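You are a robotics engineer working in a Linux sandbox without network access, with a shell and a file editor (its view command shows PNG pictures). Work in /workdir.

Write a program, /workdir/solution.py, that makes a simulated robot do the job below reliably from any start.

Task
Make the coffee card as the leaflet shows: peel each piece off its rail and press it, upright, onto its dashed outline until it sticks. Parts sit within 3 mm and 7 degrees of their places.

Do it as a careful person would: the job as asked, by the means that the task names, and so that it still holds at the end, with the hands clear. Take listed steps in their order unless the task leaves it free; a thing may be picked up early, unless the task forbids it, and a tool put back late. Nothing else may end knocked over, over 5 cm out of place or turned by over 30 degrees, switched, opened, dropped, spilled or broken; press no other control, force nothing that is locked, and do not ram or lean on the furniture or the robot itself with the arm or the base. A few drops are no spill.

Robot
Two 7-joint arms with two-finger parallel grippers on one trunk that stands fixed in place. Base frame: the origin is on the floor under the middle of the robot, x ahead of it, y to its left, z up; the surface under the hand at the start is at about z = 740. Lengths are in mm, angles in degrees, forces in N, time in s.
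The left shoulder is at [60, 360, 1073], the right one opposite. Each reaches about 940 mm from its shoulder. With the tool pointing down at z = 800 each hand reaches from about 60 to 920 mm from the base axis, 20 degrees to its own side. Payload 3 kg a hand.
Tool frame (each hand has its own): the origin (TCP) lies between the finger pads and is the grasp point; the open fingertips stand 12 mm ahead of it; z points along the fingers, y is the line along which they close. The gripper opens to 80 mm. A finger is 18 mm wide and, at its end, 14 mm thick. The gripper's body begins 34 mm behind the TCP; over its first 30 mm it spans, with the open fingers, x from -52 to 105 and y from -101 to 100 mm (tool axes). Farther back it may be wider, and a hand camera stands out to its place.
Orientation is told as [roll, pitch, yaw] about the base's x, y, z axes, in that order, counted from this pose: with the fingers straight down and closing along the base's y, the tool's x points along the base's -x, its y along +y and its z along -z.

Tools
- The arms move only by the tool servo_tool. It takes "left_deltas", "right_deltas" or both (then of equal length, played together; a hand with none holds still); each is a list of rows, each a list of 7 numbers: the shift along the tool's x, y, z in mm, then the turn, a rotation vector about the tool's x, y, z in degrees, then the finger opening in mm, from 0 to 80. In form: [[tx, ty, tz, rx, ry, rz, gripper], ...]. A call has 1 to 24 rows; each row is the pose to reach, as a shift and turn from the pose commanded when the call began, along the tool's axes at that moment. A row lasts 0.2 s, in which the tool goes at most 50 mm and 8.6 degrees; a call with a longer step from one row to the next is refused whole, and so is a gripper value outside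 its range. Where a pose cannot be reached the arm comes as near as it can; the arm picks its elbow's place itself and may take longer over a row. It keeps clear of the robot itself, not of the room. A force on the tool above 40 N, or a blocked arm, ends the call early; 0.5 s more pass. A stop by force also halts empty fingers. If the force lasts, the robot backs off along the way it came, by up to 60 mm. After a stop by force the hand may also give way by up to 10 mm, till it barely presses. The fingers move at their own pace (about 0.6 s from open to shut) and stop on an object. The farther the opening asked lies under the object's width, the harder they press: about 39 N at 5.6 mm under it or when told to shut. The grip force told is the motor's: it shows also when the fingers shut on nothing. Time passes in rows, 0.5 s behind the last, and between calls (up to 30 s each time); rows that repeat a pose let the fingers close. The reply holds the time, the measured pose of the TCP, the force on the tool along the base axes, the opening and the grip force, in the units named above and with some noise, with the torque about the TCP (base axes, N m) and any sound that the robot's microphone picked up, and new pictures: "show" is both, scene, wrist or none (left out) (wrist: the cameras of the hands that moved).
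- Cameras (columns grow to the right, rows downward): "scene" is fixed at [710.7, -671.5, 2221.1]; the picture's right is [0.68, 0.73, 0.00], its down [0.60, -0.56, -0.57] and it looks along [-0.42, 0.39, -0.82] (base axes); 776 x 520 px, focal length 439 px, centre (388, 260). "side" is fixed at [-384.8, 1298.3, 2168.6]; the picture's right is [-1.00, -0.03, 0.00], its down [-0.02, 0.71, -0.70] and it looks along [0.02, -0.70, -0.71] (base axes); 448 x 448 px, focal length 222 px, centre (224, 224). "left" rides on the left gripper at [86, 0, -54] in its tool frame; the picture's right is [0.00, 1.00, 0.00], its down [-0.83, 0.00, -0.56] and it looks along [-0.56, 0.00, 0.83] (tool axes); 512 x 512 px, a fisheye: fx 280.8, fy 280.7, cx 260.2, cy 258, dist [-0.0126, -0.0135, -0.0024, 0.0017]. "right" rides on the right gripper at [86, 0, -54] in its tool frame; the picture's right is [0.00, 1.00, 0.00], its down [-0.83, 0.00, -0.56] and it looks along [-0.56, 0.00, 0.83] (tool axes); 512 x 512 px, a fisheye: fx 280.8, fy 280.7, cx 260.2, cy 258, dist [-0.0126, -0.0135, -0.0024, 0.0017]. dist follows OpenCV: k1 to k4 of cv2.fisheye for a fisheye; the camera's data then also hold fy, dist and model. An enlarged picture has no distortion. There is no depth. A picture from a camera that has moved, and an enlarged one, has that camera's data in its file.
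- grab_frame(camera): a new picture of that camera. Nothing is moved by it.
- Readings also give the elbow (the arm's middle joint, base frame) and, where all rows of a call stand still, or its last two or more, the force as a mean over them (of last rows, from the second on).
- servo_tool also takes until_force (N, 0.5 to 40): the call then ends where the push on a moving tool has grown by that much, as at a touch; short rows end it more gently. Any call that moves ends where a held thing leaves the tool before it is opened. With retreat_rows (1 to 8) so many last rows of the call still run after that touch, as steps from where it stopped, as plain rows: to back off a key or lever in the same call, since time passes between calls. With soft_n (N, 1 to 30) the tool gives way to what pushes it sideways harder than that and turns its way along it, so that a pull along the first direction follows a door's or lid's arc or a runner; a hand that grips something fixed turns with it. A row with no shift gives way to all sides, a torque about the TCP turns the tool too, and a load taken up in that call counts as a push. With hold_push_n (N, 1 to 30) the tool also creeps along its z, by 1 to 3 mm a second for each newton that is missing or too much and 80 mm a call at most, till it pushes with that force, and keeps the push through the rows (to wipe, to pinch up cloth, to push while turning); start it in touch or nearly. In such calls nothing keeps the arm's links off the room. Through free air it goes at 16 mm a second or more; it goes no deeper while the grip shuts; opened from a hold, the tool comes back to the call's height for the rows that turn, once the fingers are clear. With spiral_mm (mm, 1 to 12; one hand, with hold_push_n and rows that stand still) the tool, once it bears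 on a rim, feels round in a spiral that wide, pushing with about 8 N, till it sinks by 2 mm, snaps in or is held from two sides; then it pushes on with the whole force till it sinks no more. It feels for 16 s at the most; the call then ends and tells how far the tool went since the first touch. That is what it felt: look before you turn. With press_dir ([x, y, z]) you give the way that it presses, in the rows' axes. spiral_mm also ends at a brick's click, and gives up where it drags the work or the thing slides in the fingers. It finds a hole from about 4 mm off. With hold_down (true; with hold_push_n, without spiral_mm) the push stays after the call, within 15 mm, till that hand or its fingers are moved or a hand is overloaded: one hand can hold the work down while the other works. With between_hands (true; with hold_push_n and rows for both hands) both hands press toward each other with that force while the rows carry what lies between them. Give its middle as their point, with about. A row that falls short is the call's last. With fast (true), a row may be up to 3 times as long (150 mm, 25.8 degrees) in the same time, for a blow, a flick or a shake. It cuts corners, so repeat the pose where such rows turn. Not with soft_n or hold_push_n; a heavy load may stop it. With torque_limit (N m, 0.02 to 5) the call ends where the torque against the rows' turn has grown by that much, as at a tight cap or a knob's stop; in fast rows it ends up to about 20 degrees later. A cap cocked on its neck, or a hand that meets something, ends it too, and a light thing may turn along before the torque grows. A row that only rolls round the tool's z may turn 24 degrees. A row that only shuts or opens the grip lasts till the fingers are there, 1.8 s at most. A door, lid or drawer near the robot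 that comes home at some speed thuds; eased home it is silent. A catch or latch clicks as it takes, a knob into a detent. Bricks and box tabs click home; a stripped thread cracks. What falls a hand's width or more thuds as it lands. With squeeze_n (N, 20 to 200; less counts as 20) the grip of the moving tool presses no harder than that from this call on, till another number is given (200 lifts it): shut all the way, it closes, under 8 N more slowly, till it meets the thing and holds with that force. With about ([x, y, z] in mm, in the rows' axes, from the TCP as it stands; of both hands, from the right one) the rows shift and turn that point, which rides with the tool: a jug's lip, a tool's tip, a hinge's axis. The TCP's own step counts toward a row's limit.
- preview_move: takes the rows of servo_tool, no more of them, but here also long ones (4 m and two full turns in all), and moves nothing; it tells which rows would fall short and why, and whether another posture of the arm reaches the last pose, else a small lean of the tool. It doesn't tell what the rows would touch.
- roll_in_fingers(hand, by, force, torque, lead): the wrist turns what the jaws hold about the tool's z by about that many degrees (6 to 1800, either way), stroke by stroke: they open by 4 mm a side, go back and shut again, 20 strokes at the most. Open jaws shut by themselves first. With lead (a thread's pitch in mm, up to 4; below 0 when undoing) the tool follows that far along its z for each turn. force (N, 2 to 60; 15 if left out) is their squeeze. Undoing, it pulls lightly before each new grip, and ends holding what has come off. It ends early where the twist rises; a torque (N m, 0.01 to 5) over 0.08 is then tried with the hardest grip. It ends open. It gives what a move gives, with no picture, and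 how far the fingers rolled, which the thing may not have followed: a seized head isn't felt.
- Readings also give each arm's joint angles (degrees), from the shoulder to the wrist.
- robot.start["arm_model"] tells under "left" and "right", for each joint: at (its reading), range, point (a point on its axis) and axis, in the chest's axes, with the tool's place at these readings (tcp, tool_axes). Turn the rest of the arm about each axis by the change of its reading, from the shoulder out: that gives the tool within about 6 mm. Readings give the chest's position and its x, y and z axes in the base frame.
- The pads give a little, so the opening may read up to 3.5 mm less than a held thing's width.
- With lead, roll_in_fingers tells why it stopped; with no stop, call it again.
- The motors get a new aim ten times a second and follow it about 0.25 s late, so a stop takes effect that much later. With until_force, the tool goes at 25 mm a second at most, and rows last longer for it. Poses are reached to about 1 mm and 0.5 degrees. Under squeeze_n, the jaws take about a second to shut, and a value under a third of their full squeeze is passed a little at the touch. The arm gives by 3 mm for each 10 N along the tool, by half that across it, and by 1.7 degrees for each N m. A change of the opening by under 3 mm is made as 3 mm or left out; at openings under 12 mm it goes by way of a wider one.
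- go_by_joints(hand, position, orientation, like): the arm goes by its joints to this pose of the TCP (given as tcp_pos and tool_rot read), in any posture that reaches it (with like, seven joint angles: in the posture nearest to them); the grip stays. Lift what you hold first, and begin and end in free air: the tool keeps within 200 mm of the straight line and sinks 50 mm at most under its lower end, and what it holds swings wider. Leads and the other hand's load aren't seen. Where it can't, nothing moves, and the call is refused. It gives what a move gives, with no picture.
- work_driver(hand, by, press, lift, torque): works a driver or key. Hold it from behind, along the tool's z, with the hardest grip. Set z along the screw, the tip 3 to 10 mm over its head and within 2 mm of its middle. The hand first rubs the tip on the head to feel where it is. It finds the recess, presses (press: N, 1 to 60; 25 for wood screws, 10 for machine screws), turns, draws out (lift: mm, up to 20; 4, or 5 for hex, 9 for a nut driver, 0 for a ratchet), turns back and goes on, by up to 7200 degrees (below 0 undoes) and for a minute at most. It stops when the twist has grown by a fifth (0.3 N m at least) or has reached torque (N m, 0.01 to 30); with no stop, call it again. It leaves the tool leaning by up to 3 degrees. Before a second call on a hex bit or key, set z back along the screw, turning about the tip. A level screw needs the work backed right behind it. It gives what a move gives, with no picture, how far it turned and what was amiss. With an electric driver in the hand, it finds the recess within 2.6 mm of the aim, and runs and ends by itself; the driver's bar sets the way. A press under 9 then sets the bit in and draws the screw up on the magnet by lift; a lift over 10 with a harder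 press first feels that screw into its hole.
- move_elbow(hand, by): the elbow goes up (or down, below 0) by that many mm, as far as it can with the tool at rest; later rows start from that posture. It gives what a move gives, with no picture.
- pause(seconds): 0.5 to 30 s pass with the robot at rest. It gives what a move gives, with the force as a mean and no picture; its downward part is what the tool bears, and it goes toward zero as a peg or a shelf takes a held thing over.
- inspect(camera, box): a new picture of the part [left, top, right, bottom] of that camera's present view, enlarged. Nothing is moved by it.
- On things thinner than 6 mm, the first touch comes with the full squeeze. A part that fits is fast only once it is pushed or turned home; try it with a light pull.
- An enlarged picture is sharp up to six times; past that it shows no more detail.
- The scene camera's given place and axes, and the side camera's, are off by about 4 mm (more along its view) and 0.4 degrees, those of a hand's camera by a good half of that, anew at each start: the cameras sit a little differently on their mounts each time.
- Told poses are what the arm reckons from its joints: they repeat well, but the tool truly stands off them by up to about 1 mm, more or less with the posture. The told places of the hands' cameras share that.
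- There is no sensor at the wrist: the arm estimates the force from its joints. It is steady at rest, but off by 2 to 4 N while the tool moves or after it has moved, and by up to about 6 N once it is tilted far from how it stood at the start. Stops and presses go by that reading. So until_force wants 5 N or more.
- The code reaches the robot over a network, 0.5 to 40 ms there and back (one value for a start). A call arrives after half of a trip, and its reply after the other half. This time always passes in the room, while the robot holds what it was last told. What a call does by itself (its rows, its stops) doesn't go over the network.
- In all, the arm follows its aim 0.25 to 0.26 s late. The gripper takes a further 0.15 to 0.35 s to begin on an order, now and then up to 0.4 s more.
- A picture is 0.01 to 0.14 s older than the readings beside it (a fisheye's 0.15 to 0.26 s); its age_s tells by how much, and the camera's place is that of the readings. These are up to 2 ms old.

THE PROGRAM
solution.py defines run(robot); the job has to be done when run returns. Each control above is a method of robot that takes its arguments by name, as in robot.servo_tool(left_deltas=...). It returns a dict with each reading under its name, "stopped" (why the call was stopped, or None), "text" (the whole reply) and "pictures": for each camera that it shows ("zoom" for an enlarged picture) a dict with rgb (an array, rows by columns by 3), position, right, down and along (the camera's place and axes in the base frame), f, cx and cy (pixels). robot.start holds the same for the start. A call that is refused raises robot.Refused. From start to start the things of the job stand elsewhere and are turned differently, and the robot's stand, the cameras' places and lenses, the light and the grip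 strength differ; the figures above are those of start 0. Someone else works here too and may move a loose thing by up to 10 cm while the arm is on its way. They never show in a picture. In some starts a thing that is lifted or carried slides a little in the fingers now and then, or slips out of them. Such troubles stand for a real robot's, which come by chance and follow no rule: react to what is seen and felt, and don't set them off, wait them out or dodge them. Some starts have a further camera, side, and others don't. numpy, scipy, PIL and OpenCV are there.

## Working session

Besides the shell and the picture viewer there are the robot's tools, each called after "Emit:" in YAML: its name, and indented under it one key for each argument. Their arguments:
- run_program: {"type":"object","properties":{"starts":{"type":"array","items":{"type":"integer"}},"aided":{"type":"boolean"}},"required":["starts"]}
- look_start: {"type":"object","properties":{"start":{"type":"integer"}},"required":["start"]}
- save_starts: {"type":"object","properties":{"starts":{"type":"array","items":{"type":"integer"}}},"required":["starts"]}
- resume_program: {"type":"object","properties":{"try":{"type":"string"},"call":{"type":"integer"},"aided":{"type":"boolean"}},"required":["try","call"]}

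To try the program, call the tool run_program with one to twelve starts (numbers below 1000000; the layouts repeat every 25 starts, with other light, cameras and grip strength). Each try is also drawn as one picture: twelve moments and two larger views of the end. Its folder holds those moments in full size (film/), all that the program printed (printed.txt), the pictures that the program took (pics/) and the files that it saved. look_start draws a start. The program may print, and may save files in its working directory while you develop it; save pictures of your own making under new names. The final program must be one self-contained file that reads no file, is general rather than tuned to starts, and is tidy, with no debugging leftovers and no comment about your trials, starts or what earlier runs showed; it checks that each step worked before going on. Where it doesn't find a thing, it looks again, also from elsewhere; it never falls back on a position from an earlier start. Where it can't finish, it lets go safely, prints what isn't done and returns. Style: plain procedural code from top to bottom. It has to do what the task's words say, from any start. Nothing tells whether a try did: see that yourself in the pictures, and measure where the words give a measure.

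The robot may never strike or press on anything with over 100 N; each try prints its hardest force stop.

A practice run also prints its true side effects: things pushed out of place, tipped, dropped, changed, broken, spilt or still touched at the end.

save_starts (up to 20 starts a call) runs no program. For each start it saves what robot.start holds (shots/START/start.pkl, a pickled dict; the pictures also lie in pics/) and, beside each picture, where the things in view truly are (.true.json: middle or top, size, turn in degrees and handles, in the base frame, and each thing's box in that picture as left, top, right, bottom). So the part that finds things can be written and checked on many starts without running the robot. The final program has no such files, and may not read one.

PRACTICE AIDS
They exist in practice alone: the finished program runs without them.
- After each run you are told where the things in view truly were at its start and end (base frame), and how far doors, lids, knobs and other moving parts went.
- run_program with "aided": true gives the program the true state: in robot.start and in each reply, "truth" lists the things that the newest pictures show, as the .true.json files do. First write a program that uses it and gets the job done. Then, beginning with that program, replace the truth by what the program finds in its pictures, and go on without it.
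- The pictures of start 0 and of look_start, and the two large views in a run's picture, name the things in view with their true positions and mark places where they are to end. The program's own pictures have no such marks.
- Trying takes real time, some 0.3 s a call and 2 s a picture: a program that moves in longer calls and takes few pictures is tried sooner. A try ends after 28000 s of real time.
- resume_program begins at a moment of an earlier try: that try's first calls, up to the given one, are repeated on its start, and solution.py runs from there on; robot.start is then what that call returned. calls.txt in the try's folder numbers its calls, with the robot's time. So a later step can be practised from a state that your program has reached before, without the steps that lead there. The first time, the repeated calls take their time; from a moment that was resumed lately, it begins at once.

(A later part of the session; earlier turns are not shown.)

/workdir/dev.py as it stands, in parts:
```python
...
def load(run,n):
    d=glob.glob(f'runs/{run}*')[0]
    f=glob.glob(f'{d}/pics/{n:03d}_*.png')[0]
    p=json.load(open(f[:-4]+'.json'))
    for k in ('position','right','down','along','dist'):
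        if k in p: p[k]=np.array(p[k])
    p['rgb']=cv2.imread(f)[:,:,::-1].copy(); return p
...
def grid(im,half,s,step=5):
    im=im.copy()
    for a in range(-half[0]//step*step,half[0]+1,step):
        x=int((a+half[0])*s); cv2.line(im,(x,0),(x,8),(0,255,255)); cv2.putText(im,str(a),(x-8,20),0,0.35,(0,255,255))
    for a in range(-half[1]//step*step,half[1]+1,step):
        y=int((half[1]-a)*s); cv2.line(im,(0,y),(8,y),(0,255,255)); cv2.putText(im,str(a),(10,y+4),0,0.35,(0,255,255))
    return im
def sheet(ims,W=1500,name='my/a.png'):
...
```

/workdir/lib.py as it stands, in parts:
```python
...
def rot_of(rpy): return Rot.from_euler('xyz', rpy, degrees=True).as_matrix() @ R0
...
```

```bash
cd /workdir; ls; cat lib.py; cat dev.py; cat mont.py; cat shapes_dev.py; ls runs 2>/dev/null
```

```text
body.py
dev.py
lib.py
mont.py
my
pics
runs
shapes_dev.py
shots
solution.py
start0
import numpy as np, cv2
from scipy.spatial.transform import Rotation as Rot
VERB=[1]
R0 = np.diag([-1.0, 1.0, -1.0])
def rot_of(rpy): return Rot.from_euler('xyz', rpy, degrees=True).as_matrix() @ R0
class Arm:
    def __init__(s, robot, hand):
        s.robot=robot; s.hand=hand; s.r=robot.start
        s.p=np.array(s.r[hand+'_tcp_pos'],float); s.R=rot_of(s.r[hand+'_tool_rot']); s.g=s.r[hand+'_finger_gap']
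    def sync(s):
        s.p=np.array(s.r[s.hand+'_tcp_pos'],float); s.R=rot_of(s.r[s.hand+'_tool_rot'])
    def go(s,p=None,rpy=None,g=None,step=40,hold=1,**kw):
        p=s.p if p is None else np.array(p,float); R=s.R if rpy is None else rot_of(rpy)
        if g is not None: s.g=g
        d=s.R.T@(p-s.p); w=Rot.from_matrix(s.R.T@R).as_rotvec(degrees=True)
        n=max(1,int(np.ceil(np.linalg.norm(d)/step)),int(np.ceil(np.linalg.norm(w)/8)))
        rows=[[*(d*k/n),*(w*k/n),s.g] for k in range(1,n+1)]
        rows+= [rows[-1]]*min(hold,24-n)
        s.r=s.robot.servo_tool(**{s.hand+'_deltas':[[float(v) for v in r] for r in rows]},**kw)
        s.p=p; s.R=R
        if s.r['stopped']: s.sync()
        h=s.hand
        if VERB[0]: print(h[0],np.round(p,1).tolist(),'->',s.r[h+'_tcp_pos'],s.r[h+'_tool_rot'],'F',s.r[h+'_ft_force'],'gap',s.r[h+'_finger_gap'],s.r[h+'_grip_force'],(s.r['stopped'] or '')[28:60])
        return s.r
def tru(r,*names):
    for t in r.get('truth',[]):
        if any(n in t['name'] for n in names): print('   T',t['name'],t['centre'],t.get('yaw'),t.get('tilt'),t['foot_top_z'],{k:v for k,v in t.items() if k not in ('name','centre','yaw','tilt','foot_top_z','size')})
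def project(pic,P):
    P=np.atleast_2d(np.asarray(P,float))-pic['position']
    x,y,z=P@pic['right'],P@pic['down'],P@pic['along']
    if pic.get('model')=='fisheye':
        r=np.hypot(x,y); th=np.arctan2(r,z); k=pic['dist']
        d=th*(1+k[0]*th**2+k[1]*th**4+k[2]*th**6+k[3]*th**8)/np.maximum(r,1e-9)
        return np.c_[pic['cx']+pic['f']*x*d,pic['cy']+pic['fy']*y*d]
    return np.c_[pic['cx']+pic['f']*x/z,pic['cy']+pic['f']*y/z]
def zoom(robot,cam,pic,P,half):
    u,v=project(pic,P)[0]
    return robot.inspect(camera=cam,box=[int(u-half),int(v-half),int(u+half),int(v+half)])
def settle(A,p):
    A.go(p)
    for i in range(2):
        e=np.array(p)-A.r[A.hand+'_tcp_pos']
        if np.abs(e).max()<0.25: break
        A.go(A.p+e)
    A.p=np.array(p,float)
def zoombox(robot,cam,pic,pts):
    uv=project(pic,pts); lo=uv.min(0); hi=uv.max(0); c=(lo+hi)/2; h=max((hi-lo).max()/2,43)
    box=[int(np.clip(v,0,512)) for v in (c[0]-h,c[1]-h,c[0]+h,c[1]+h)]
    return robot.inspect(camera=cam,box=box)
def nadir(A,P,h,size,yaw):
    R=rot_of([0,0,yaw]); p=np.array(P,float)+[0,0,h]-R@[86,0,-54]
    r=A.go(p,[0,0,yaw],show='wrist'); pic=r['pictures'][A.hand]
    pts=[np.array(P)+[a*size[0],b*size[1],0] for a in (-1,1) for b in (-1,1)]
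    return zoombox(A.robot,A.hand,pic,pts)
import json,glob,cv2,numpy as np
from lib import project
def load(run,n):
    d=glob.glob(f'runs/{run}*')[0]
    f=glob.glob(f'{d}/pics/{n:03d}_*.png')[0]
    p=json.load(open(f[:-4]+'.json'))
    for k in ('position','right','down','along','dist'):
        if k in p: p[k]=np.array(p[k])
    p['rgb']=cv2.imread(f)[:,:,::-1].copy(); return p
def rect(pic,c,half,s):
    u=np.arange(-half[0]*s,half[0]*s+1)/s; v=-np.arange(-half[1]*s,half[1]*s+1)/s
    U,V=np.meshgrid(u,v)
    P=np.stack([c[0]+V,c[1]-U,c[2]+0*U],-1).reshape(-1,3)
    uv=project(pic,P).astype('float32').reshape(*U.shape,2)
    return cv2.remap(pic['rgb'],uv[...,0],uv[...,1],cv2.INTER_CUBIC)
def grid(im,half,s,step=5):
    im=im.copy()
    for a in range(-half[0]//step*step,half[0]+1,step):
        x=int((a+half[0])*s); cv2.line(im,(x,0),(x,8),(0,255,255)); cv2.putText(im,str(a),(x-8,20),0,0.35,(0,255,255))
    for a in range(-half[1]//step*step,half[1]+1,step):
        y=int((half[1]-a)*s); cv2.line(im,(0,y),(8,y),(0,255,255)); cv2.putText(im,str(a),(10,y+4),0,0.35,(0,255,255))
    return im
def sheet(ims,W=1500,name='my/a.png'):
    rows=[];cur=[];w=0
    for i in ims:
        if w+i.shape[1]>W and cur: rows.append(cur);cur=[];w=0
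        cur.append(i);w+=i.shape[1]+2
    rows.append(cur); H=sum(max(i.shape[0] for i in r)+2 for r in rows)
    out=np.zeros((H,max(sum(i.shape[1]+2 for i in r) for r in rows),3),'uint8');y=0
    for r in rows:
        x=0
        for i in r: out[y:y+i.shape[0],x:x+i.shape[1]]=i; x+=i.shape[1]+2
        y+=max(i.shape[0] for i in r)+2
    cv2.imwrite(name,out[:,:,::-1])
import cv2,numpy as np,glob,sys
# mont.py run cols scale name...
run,cols,sc=sys.argv[1],int(sys.argv[2]),float(sys.argv[3])
d=glob.glob(f'runs/{run}*')[0]
fs=[]
for n in sys.argv[4:]: fs+=sorted(glob.glob(f'{d}/{n}'))
a=[]
for f in fs:
    im=cv2.imread(f)
    if 'pics/' in f and 'scene' not in f and 'side' not in f: im=cv2.rotate(im,cv2.ROTATE_180)
    im=cv2.resize(im,None,fx=sc,fy=sc,interpolation=cv2.INTER_AREA if sc<1 else cv2.INTER_CUBIC)
    cv2.putText(im,f.split('/')[-1][:-4],(3,14),0,0.5,(0,255,255),1); a.append(im)
H=max(i.shape[0] for i in a); W=max(i.shape[1] for i in a)
a=[cv2.copyMakeBorder(i,0,H-i.shape[0],0,W-i.shape[1],0) for i in a]
while len(a)%cols: a.append(a[0]*0)
cv2.imwrite('my/a.png',np.vstack([np.hstack(a[i:i+cols]) for i in range(0,len(a),cols)]))
from dev import *
from scipy.ndimage import map_coordinates, gaussian_filter, gaussian_filter1d
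def dense(P,step=0.25):
    P=np.vstack([P,P[:1]]); d=np.r_[0,np.cumsum(np.hypot(*np.diff(P,axis=0).T))]
    t=np.linspace(0,d[-1],int(d[-1]/step),endpoint=False)
    return np.c_[np.interp(t,d,P[:,0]),np.interp(t,d,P[:,1])]
def normals(P):
    T=np.roll(P,-1,0)-np.roll(P,1,0); T/=np.hypot(*T.T)[:,None]; return np.c_[T[:,1],-T[:,0]]
def px(pts,half,s): return np.c_[np.array(pts)[:,0]/s-half[0],half[1]-np.array(pts)[:,1]/s]
res={}; ims=[]
spec={'cup':(9,[595,-165,762],(20,20),12,0,[(60,423),(47,413),(42,388),(48,364),(66,352),(84,342),(94,320),(92,285),(80,213),(66,128),(72,112),(95,100),(150,89),(215,86),(280,89),(340,101),(362,113),(376,140),(405,156),(424,180),(434,215),(433,255),(421,290),(403,325),(397,355),(402,385),(398,412),(380,424),(220,424)]),
 'steam':(13,[680,-165,762],(12,20),12,483,[(605,425),(585,417),(576,400),(580,365),(577,335),(565,310),(546,280),(538,235),(541,200),(555,160),(575,120),(596,80),(610,68),(622,65),(645,74),(654,90),(662,115),(685,145),(710,162),(717,180),(712,210),(702,235),(702,270),(714,295),(724,325),(725,360),(712,392),(690,414),(665,425),(635,423)]),
 'heart':(15,[760,-165,762],(10,10),24,774,[(1021,422),(1008,416),(998,395),(965,356),(910,310),(875,268),(859,215),(868,175),(895,142),(948,125),(990,135),(1021,160),(1052,135),(1094,125),(1147,142),(1174,175),(1184,215),(1168,268),(1133,310),(1078,356),(1044,395),(1034,416)])}
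for k,(n,c,h,s,x0,pts) in spec.items():
    S=30; im=rect(load('012',n),c,h,S); g=gaussian_filter(np.log(im.astype(float)+8),(2,2,0))
    P=dense(px(np.array(pts)-[x0,0],h,s))[::-1]
    for it in range(3):
        N=normals(gaussian_filter1d(P,2,axis=0,mode='wrap')); t=np.linspace(-.35,.35,15)
        Q=P[:,None]+N[:,None]*t[None,:,None]
        f=lambda Q:np.stack([map_coordinates(g[...,ch],[(h[1]-Q[...,1])*S,(Q[...,0]+h[0])*S],order=1) for ch in range(3)],-1)
        d=np.linalg.norm(f(Q+N[:,None]*.06)-f(Q-N[:,None]*.06),axis=-1)
        off=t[d.argmax(1)]*(d.max(1)>0.12)
        P=dense(gaussian_filter1d(P+N*off[:,None],1,axis=0,mode='wrap'))
    lo,hi=P.min(0),P.max(0); print(k,hi-lo,(lo+hi)/2)
    for p in P: cv2.circle(im,(int((p[0]+h[0])*S),int((h[1]-p[1])*S)),1,(0,255,255),-1)
    ims.append(cv2.resize(im,None,fx=.45,fy=.45,interpolation=cv2.INTER_AREA)); res[k]=(P,(lo+hi)/2)
sheet(ims); import pickle; pickle.dump(res,open('my/shapes.pkl','wb'))
003_start0
004_start0
005_start0
006_start0
007_start0
008_start0
009_start0
010_start0
011_start0
012_start0
013_start0
```

```bash
cd /workdir; cat body.py; ls shots/0 shots/0/pics; cat shots/0/pics/*scene.true.json | head -c 5000
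```

```text
def run(robot):
    L=Arm(robot,'left'); Rr=Arm(robot,'right'); VERB[0]=0
    def pv(A,p,R):
        d=A.R.T@(np.array(p)-A.p); w=Rot.from_matrix(A.R.T@R).as_rotvec(degrees=True)
        return robot.preview_move(**{A.hand+'_deltas':[[*map(float,d),*map(float,w),40.0]]})
    Rr.go([450,-500,950],[0,0,90]); L.go([600,200,850],[0,0,-90])
    r=pv(L,[760,60,771],rot_of([0,0,-90])); print(r)
    r=pv(L,[810,-10,771],rot_of([0,0,-90])); print(r)
    for ang in (10,30,45):
      for yaw,lean in ((-90,0),(0,0),(0,8),(0,16),(-90,10),(-90,20)):
        lo,hi=700,900
        for i in range(7):
            m=(lo+hi)/2
            p=[60+m*np.cos(np.radians(ang)),360-m*np.sin(np.radians(ang)),765]
            t=pv(L,p,rot_of([0,-lean,yaw]))['text']
            if 'short' in t and 'no row' not in t.lower() and 'none' not in t.lower(): hi=m
            else: lo=m
        print(ang,yaw,lean,lo)
shots/0:
pics
start.pkl

shots/0/pics:
000_left.json
000_left.png
000_left.true.json
000_right.json
000_right.png
000_right.true.json
000_scene.json
000_scene.png
000_scene.true.json
000_side.json
000_side.png
000_side.true.json
{"time_s": 0.0, "things": [{"name": "tan ribbed panel", "centre": [680.0, 285.0, 760.0], "size": [168.0, 56.0, 2.0], "yaw": -90.0, "tilt": 0, "foot_top_z": [759.0, 761.0], "box": [553, 316, 592, 355]}, {"name": "white lower panel", "centre": [585.0, 285.0, 760.0], "size": [168.0, 56.0, 2.0], "yaw": -90.0, "tilt": 0, "foot_top_z": [759.0, 761.0], "box": [532, 300, 570, 337]}, {"name": "red cup cutout", "centre": [595.0, -165.0, 761.0], "size": [32.0, 28.0, 3.0], "yaw": -90.0, "tilt": 0, "foot_top_z": [759.0, 762.0], "box": [469, 397, 480, 407]}, {"name": "steam cutout", "centre": [680.0, -166.0, 761.0], "size": [15.0, 29.0, 3.0], "yaw": -90.0, "tilt": 0, "foot_top_z":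 [759.0, 762.0], "box": [490, 418, 498, 426]}, {"name": "teal cup cutout", "centre": [595.0, -220.0, 761.0], "size": [32.0, 28.0, 3.0], "yaw": -90.0, "tilt": 0, "foot_top_z": [759.0, 762.0], "box": [458, 408, 469, 419]}, {"name": "steam cutout", "centre": [680.0, -221.0, 761.0], "size": [15.0, 29.0, 3.0], "yaw": -90.0, "tilt": 0, "foot_top_z": [759.0, 762.0], "box": [479, 430, 487, 438]}, {"name": "yellow cup cutout", "centre": [595.0, -110.0, 761.0], "size": [32.0, 28.0, 3.0], "yaw": -90.0, "tilt": 0, "foot_top_z": [759.0, 762.0], "box": [480, 386, 490, 396]}, {"name": "steam cutout", "centre": [680.0, -111.0, 761.0], "size": [15.0, 29.0, 3.0], "yaw": -90.0, "tilt": 0, "foot_top_z": [759.0, 762.0], "box": [501, 406, 509, 414]}, {"name": "oval coffee label", "centre": [770.0, 330.0, 761.0], "size": [50.0, 26.0, 3.0], "yaw": -90.0, "tilt": 0, "foot_top_z": [759.0, 762.0], "box": [597, 339, 607, 349]}, {"name": "pink greeting banner", "centre": [770.0, 240.0, 761.0], "size": [60.0, 16.0, 3.0], "yaw": -90.0, "tilt": 0, "foot_top_z": [759.0, 762.0], "box": [582, 353, 594, 367]}, {"name": "large brown card", "centre": [680.0, 60.0, 751.0], "size": [178.0, 127.0, 1.0], "yaw": -90.0, "tilt": 0, "foot_top_z": [751.0, 752.0], "box": [505, 348, 565, 408]}, {"name": "green project board", "centre": [680.0, 60.0, 749.0], "size": [660.0, 300.0, 19.0], "yaw": -90.0, "tilt": 0, "foot_top_z": [740.0, 759.0], "box": [438, 293, 624, 485]}]}
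```

View /workdir/start0/pics/000_scene.png

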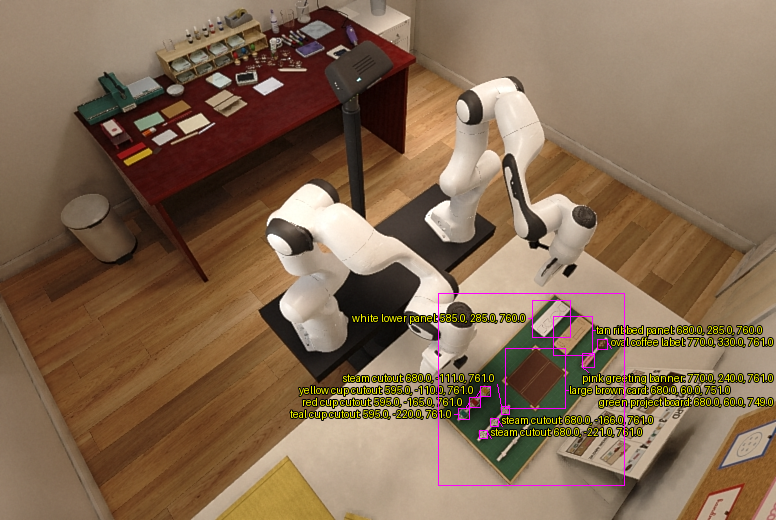

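View /workdir/start0/pics/000_left.png

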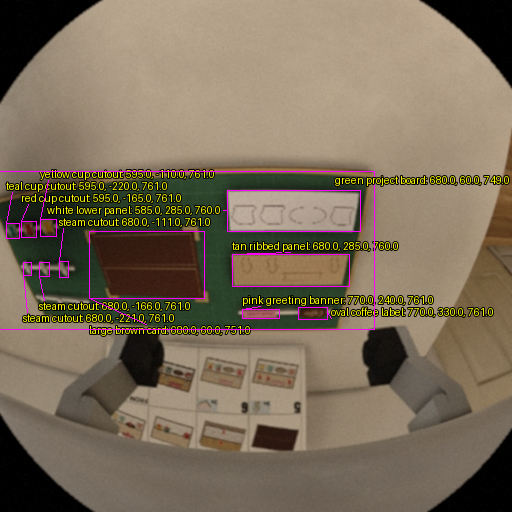

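```bash
cd /workdir; python3 mont.py 012 4 0.72 'pics/*zoom.png'; ls runs/012*/pics | tr '\n' ' '; cat runs/012*/calls.txt | cut -c1-150 | head -60
```

```text
000_left.json 000_left.png 000_right.json 000_right.png 000_scene.json 000_scene.png 000_side.json 000_side.png 001_left.json 001_left.png 002_zoom.json 002_zoom.png 003_zoom.json 003_zoom.png 004_right.json 004_right.png 005_zoom.json 005_zoom.png 006_zoom.json 006_zoom.png 007_right.json 007_right.png 009_zoom.json 009_zoom.png 010_right.json 010_right.png 011_zoom.json 011_zoom.png 012_right.json 012_right.png 013_zoom.json 013_zoom.png 014_right.json 014_right.png 015_zoom.json 015_zoom.png 018_left.json 018_left.png 019_zoom.json 019_zoom.png 020_left.json 020_left.png 021_zoom.json 021_zoom.png 022_left.json 022_left.png 024_zoom.json 024_zoom.png 025_left.json 025_left.png 026_zoom.json 026_zoom.png 027_left.json 027_left.png 028_zoom.json 028_zoom.png 029_left.json 029_left.png 031_zoom.json 031_zoom.png 032_left.json 032_left.png 033_zoom.json 033_zoom.png 034_left.json 034_left.png 035_zoom.json 035_zoom.png 1 1.8 s servo_tool
2 1.8 s inspect
3 1.9 s inspect
4 3.4 s servo_tool
5 3.5 s inspect
6 3.5 s inspect
7 6.6 s servo_tool
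8 6.7 s inspect
9 7.8 s servo_tool
10 7.9 s inspect
11 9.4 s servo_tool
12 9.5 s inspect
13 10.6 s servo_tool
14 10.7 s inspect
15 13.4 s servo_tool
16 16.5 s servo_tool
17 16.6 s inspect
18 17.9 s servo_tool
19 18.0 s inspect
20 19.5 s servo_tool
21 19.6 s inspect
22 20.9 s servo_tool
23 21.0 s inspect
24 23.1 s servo_tool
25 23.2 s inspect
26 25.6 s servo_tool
27 25.7 s inspect
28 27.2 s servo_tool
29 27.3 s inspect
30 28.6 s servo_tool
31 28.7 s inspect
```

View /workdir/my/a.png

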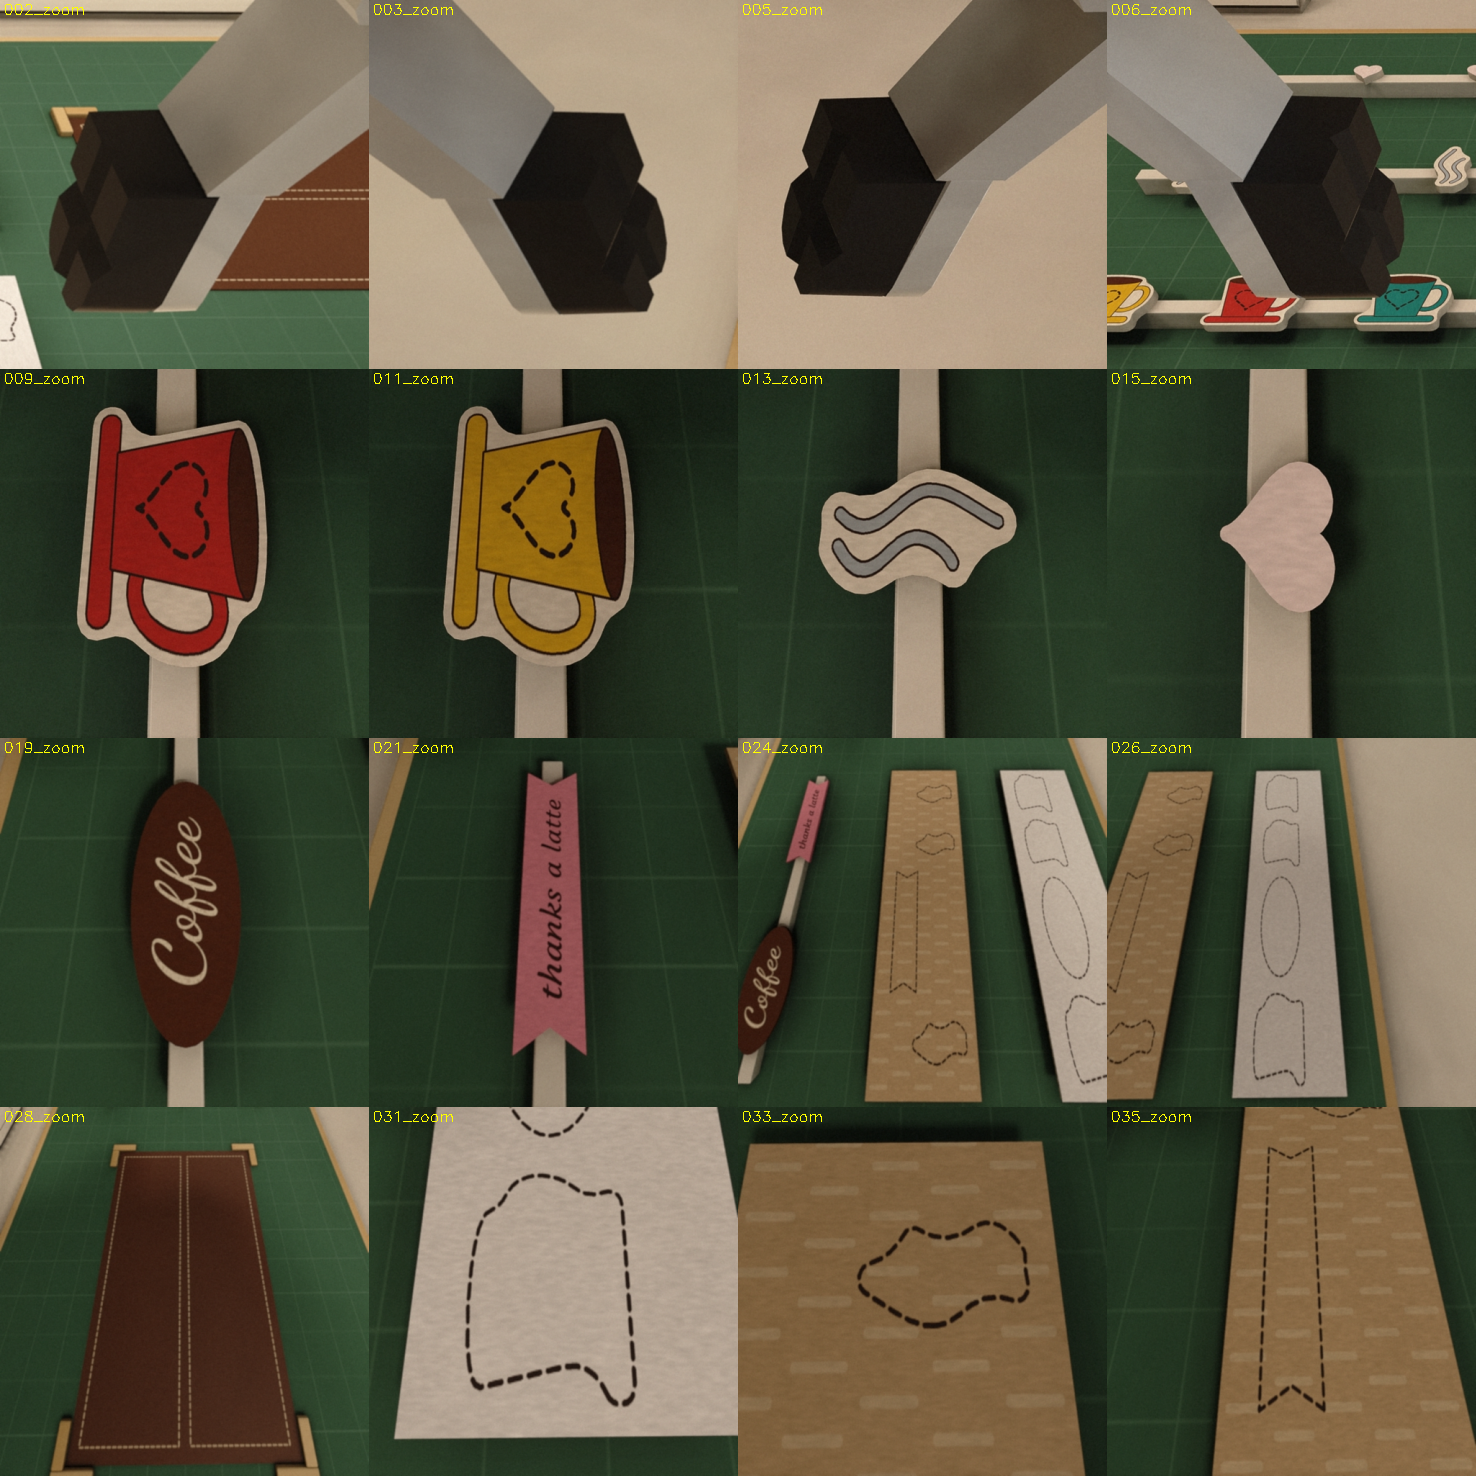

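```bash
mkdir -p /workdir/src; cd /workdir; cat > src/geo.py <<'EOF'
# ---------------------------------------------------------------- geometry
# A pose is [x, y, z, turn] of a level face; u runs to its right and v to its top.

def turned(points, degrees):
    c, s = np.cos(np.radians(degrees)), np.sin(np.radians(degrees))
    return np.asarray(points, float) @ np.array([[c, s], [-s, c]])


def wrapped(degrees):
    return (degrees + 180.0) % 360.0 - 180.0


def on_face(pose, points):
    """Points (u, v) of a face, in the frame that its pose is given in."""
    flat = turned(points, pose[3]) + pose[:2]
    return np.concatenate([flat, np.full(flat.shape[:-1] + (1,), pose[2])], -1)


def compose(pose, offset):
    return np.r_[on_face(pose, offset[:2]) + [0, 0, offset[2]], wrapped(pose[3] + offset[3])]


def relative(pose, other):
    return np.r_[turned(other[:2] - pose[:2], -pose[3]), other[2] - pose[2], wrapped(other[3] - pose[3])]


def sampled(line, inset=0.0):
    """Points half a millimetre apart along a polyline, and the normals to its right."""
    line = np.asarray(line, float).reshape(-1, 2)
    run = np.r_[0, np.cumsum(np.hypot(*np.diff(line, axis=0).T))]
    def at(s):
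        return np.c_[np.interp(s, run, line[:, 0]), np.interp(s, run, line[:, 1])]
    s = np.arange(0.25, run[-1], 0.5)
    normals = turned(at(s + 0.4) - at(s - 0.4), -90)
    normals /= np.linalg.norm(normals, axis=1, keepdims=True)
    return at(s) - inset * normals, normals


def project(picture, points):
    rays = np.asarray(points, float) - picture["position"]
    x, y, z = (rays @ np.asarray(picture[axis]) for axis in ("right", "down", "along"))
    if picture.get("model") == "fisheye":
        radius = np.maximum(np.hypot(x, y), 1e-9)
        angle = np.arctan2(radius, z)
        gain = angle * np.polyval([*picture["dist"][::-1], 1.0], angle ** 2) / radius
    else:
        gain = 1.0 / np.maximum(z, 1e-6)
    return np.stack([picture["cx"] + picture["f"] * x * gain,
                     picture["cy"] + picture.get("fy", picture["f"]) * y * gain], -1)


def seen_at(eye, points, height):
    """Where the sight lines from the eye through the points cross a level plane."""
    rays = points - eye
    return eye[:2] + rays[..., :2] * ((height - eye[2]) / rays[..., 2:])
EOF
cat > t_pad.py <<'EOF'
import numpy as np, cv2, pickle
exec(open('src/geo.py').read())
from lib import rot_of
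from dev import load, sheet
R0=np.diag([-1.,1,-1])
def toolpic(pic,p,rpy):
    M=R0@rot_of(rpy).T
    q=dict(pic); q['position']=M@(np.array(pic['position'])-p)
    for k in ('right','down','along'): q[k]=M@np.array(pic[k])
    return q
def tv(pic,pose,half,s):
    u,v=np.meshgrid(np.arange(-half[0]*s,half[0]*s+1)/s,np.arange(-half[1]*s,half[1]*s+1)/s)
    uv=project(pic,on_face(np.array(pose,float),np.stack([u,v],-1))).astype('float32')
    return cv2.remap(pic['rgb'],uv[...,0],uv[...,1],cv2.INTER_CUBIC)
if __name__=='__main__':
    acc=[];pos=[]
    for s in range(45):
        d=pickle.load(open(f'shots/{s}/start.pkl','rb'))
        for h in ('left','right'):
            q=toolpic(d['pictures'][h],np.array(d[h+'_tcp_pos']),d[h+'_tool_rot'])
            acc.append(tv(q,[0,0,-3,-90],(75,32),8)); pos.append([*q['position'],*q['along'],*q['right'],d[h+'_finger_gap'],q['f'],q['cx'],q['cy']])
    pos=np.array(pos); print(pos.mean(0).round(3),pos.std(0).round(3))
    m=np.mean([np.log(a+10.) for a in acc],0); m=(np.exp(m)-10).clip(0,255).astype('uint8')
    sheet([m[::-1]]+[cv2.resize(a[::-1],None,fx=.5,fy=.5) for a in acc[2:62:10]],W=1250)
EOF
python3 t_pad.py
```

```text
[-8.5642e+01  6.7000e-02  5.4859e+01  5.6200e-01 -0.0000e+00 -8.2700e-01
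 -0.0000e+00  1.0000e+00 -0.0000e+00  8.0000e+01  2.8080e+02  2.6020e+02
  2.5800e+02] [0.39  0.319 0.371 0.001 0.001 0.001 0.001 0.    0.001 0.076 0.    0.
 0.   ]
```

View /workdir/my/a.png

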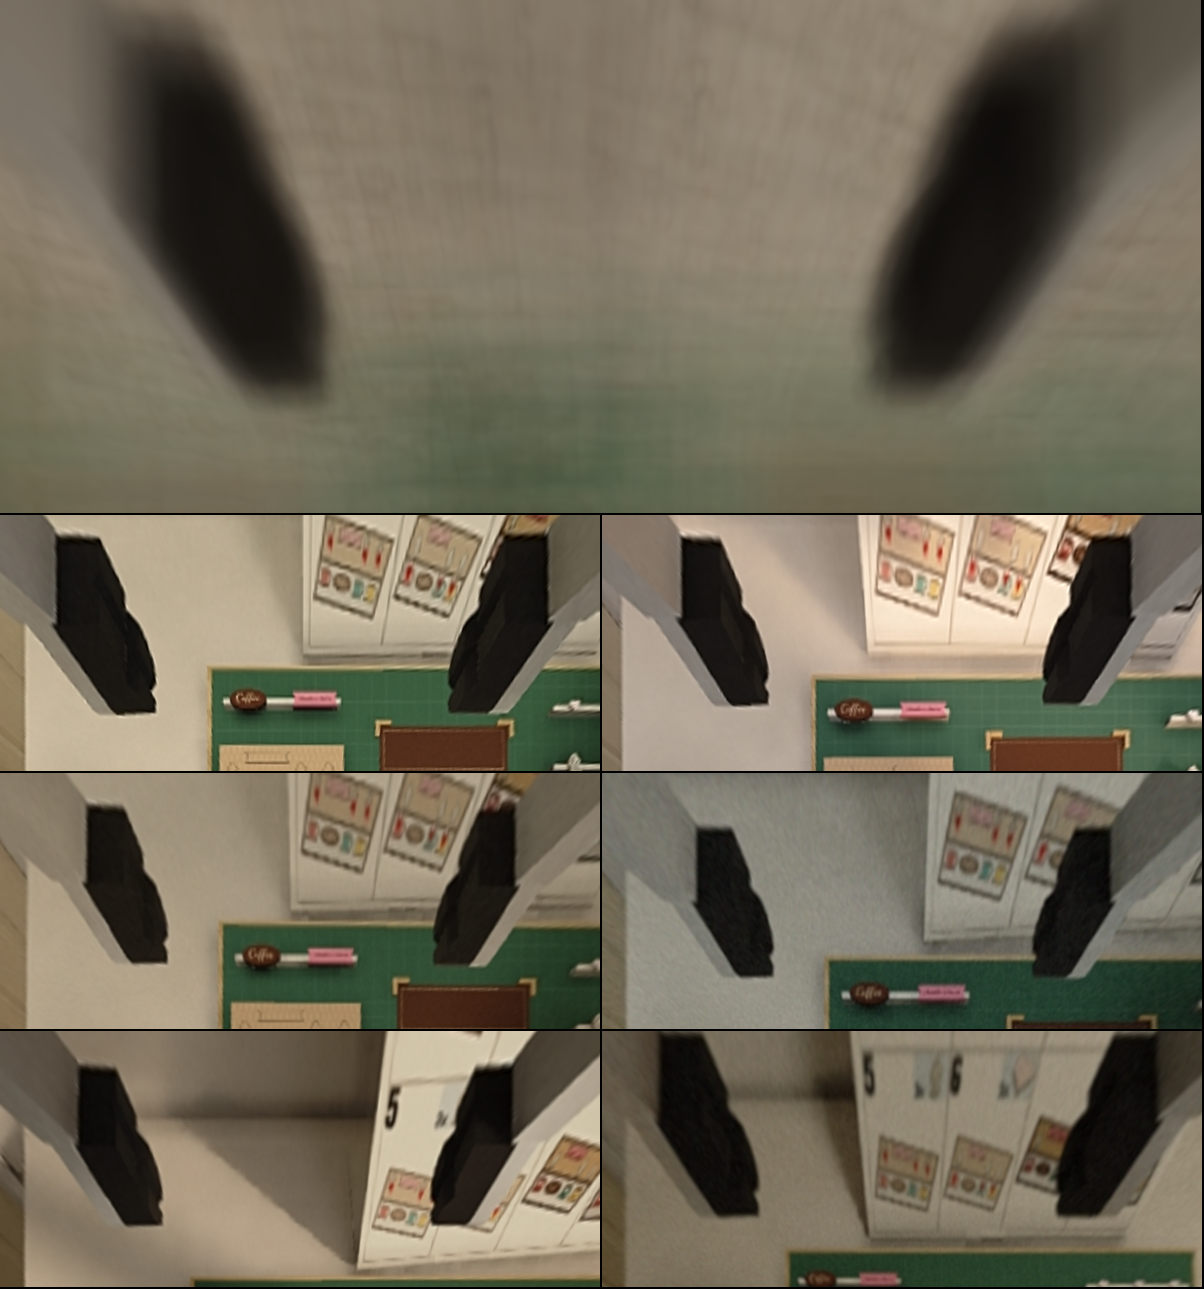

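```bash
cd /workdir; cat > t2.py <<'EOF'
from t_pad import *
import json,glob,re
from dev import grid
d=glob.glob('runs/012*')[0]
ims=[]
for n,ref in ((2,1),(3,1),(5,4),(6,4)):
    p=load('012',n)
    # tool pose from the camera axes and the start's mount
    st=pickle.load(open('shots/0/start.pkl','rb')); h='left' if n<4 else 'right'
    q0=toolpic(st['pictures'][h],np.array(st[h+'_tcp_pos']),st[h+'_tool_rot'])
    f=load('012',ref)
    A=np.array([f[k] for k in ('right','down','along')]).T; B=np.array([q0[k] for k in ('right','down','along')]).T
    M=B@A.T
    q=dict(p); q['position']=q0['position']
    for k in ('right','down','along'): q[k]=M@p[k]
    side=np.sign(q['along'][1]); 
    im=tv(q,[5,47*side,-3,-90],(16,28),14)[::-1]
    im=(255*(im/255.)**0.6).astype('uint8')
    ims.append(grid(np.ascontiguousarray(im),(16,28),14)); print(n,side,q0['position'])
    pickle.dump(q,open(f'my/pad{n}.pkl','wb'))
sheet(ims,W=1900)
EOF
python3 t2.py
```

```text
2 1.0 [-86.70039155  -0.14867957  54.4       ]
3 1.0 [-86.70039155  -0.14867957  54.4       ]
5 1.0 [-85.7967352    0.3         55.35034083]
6 1.0 [-85.7967352    0.3         55.35034083]
```

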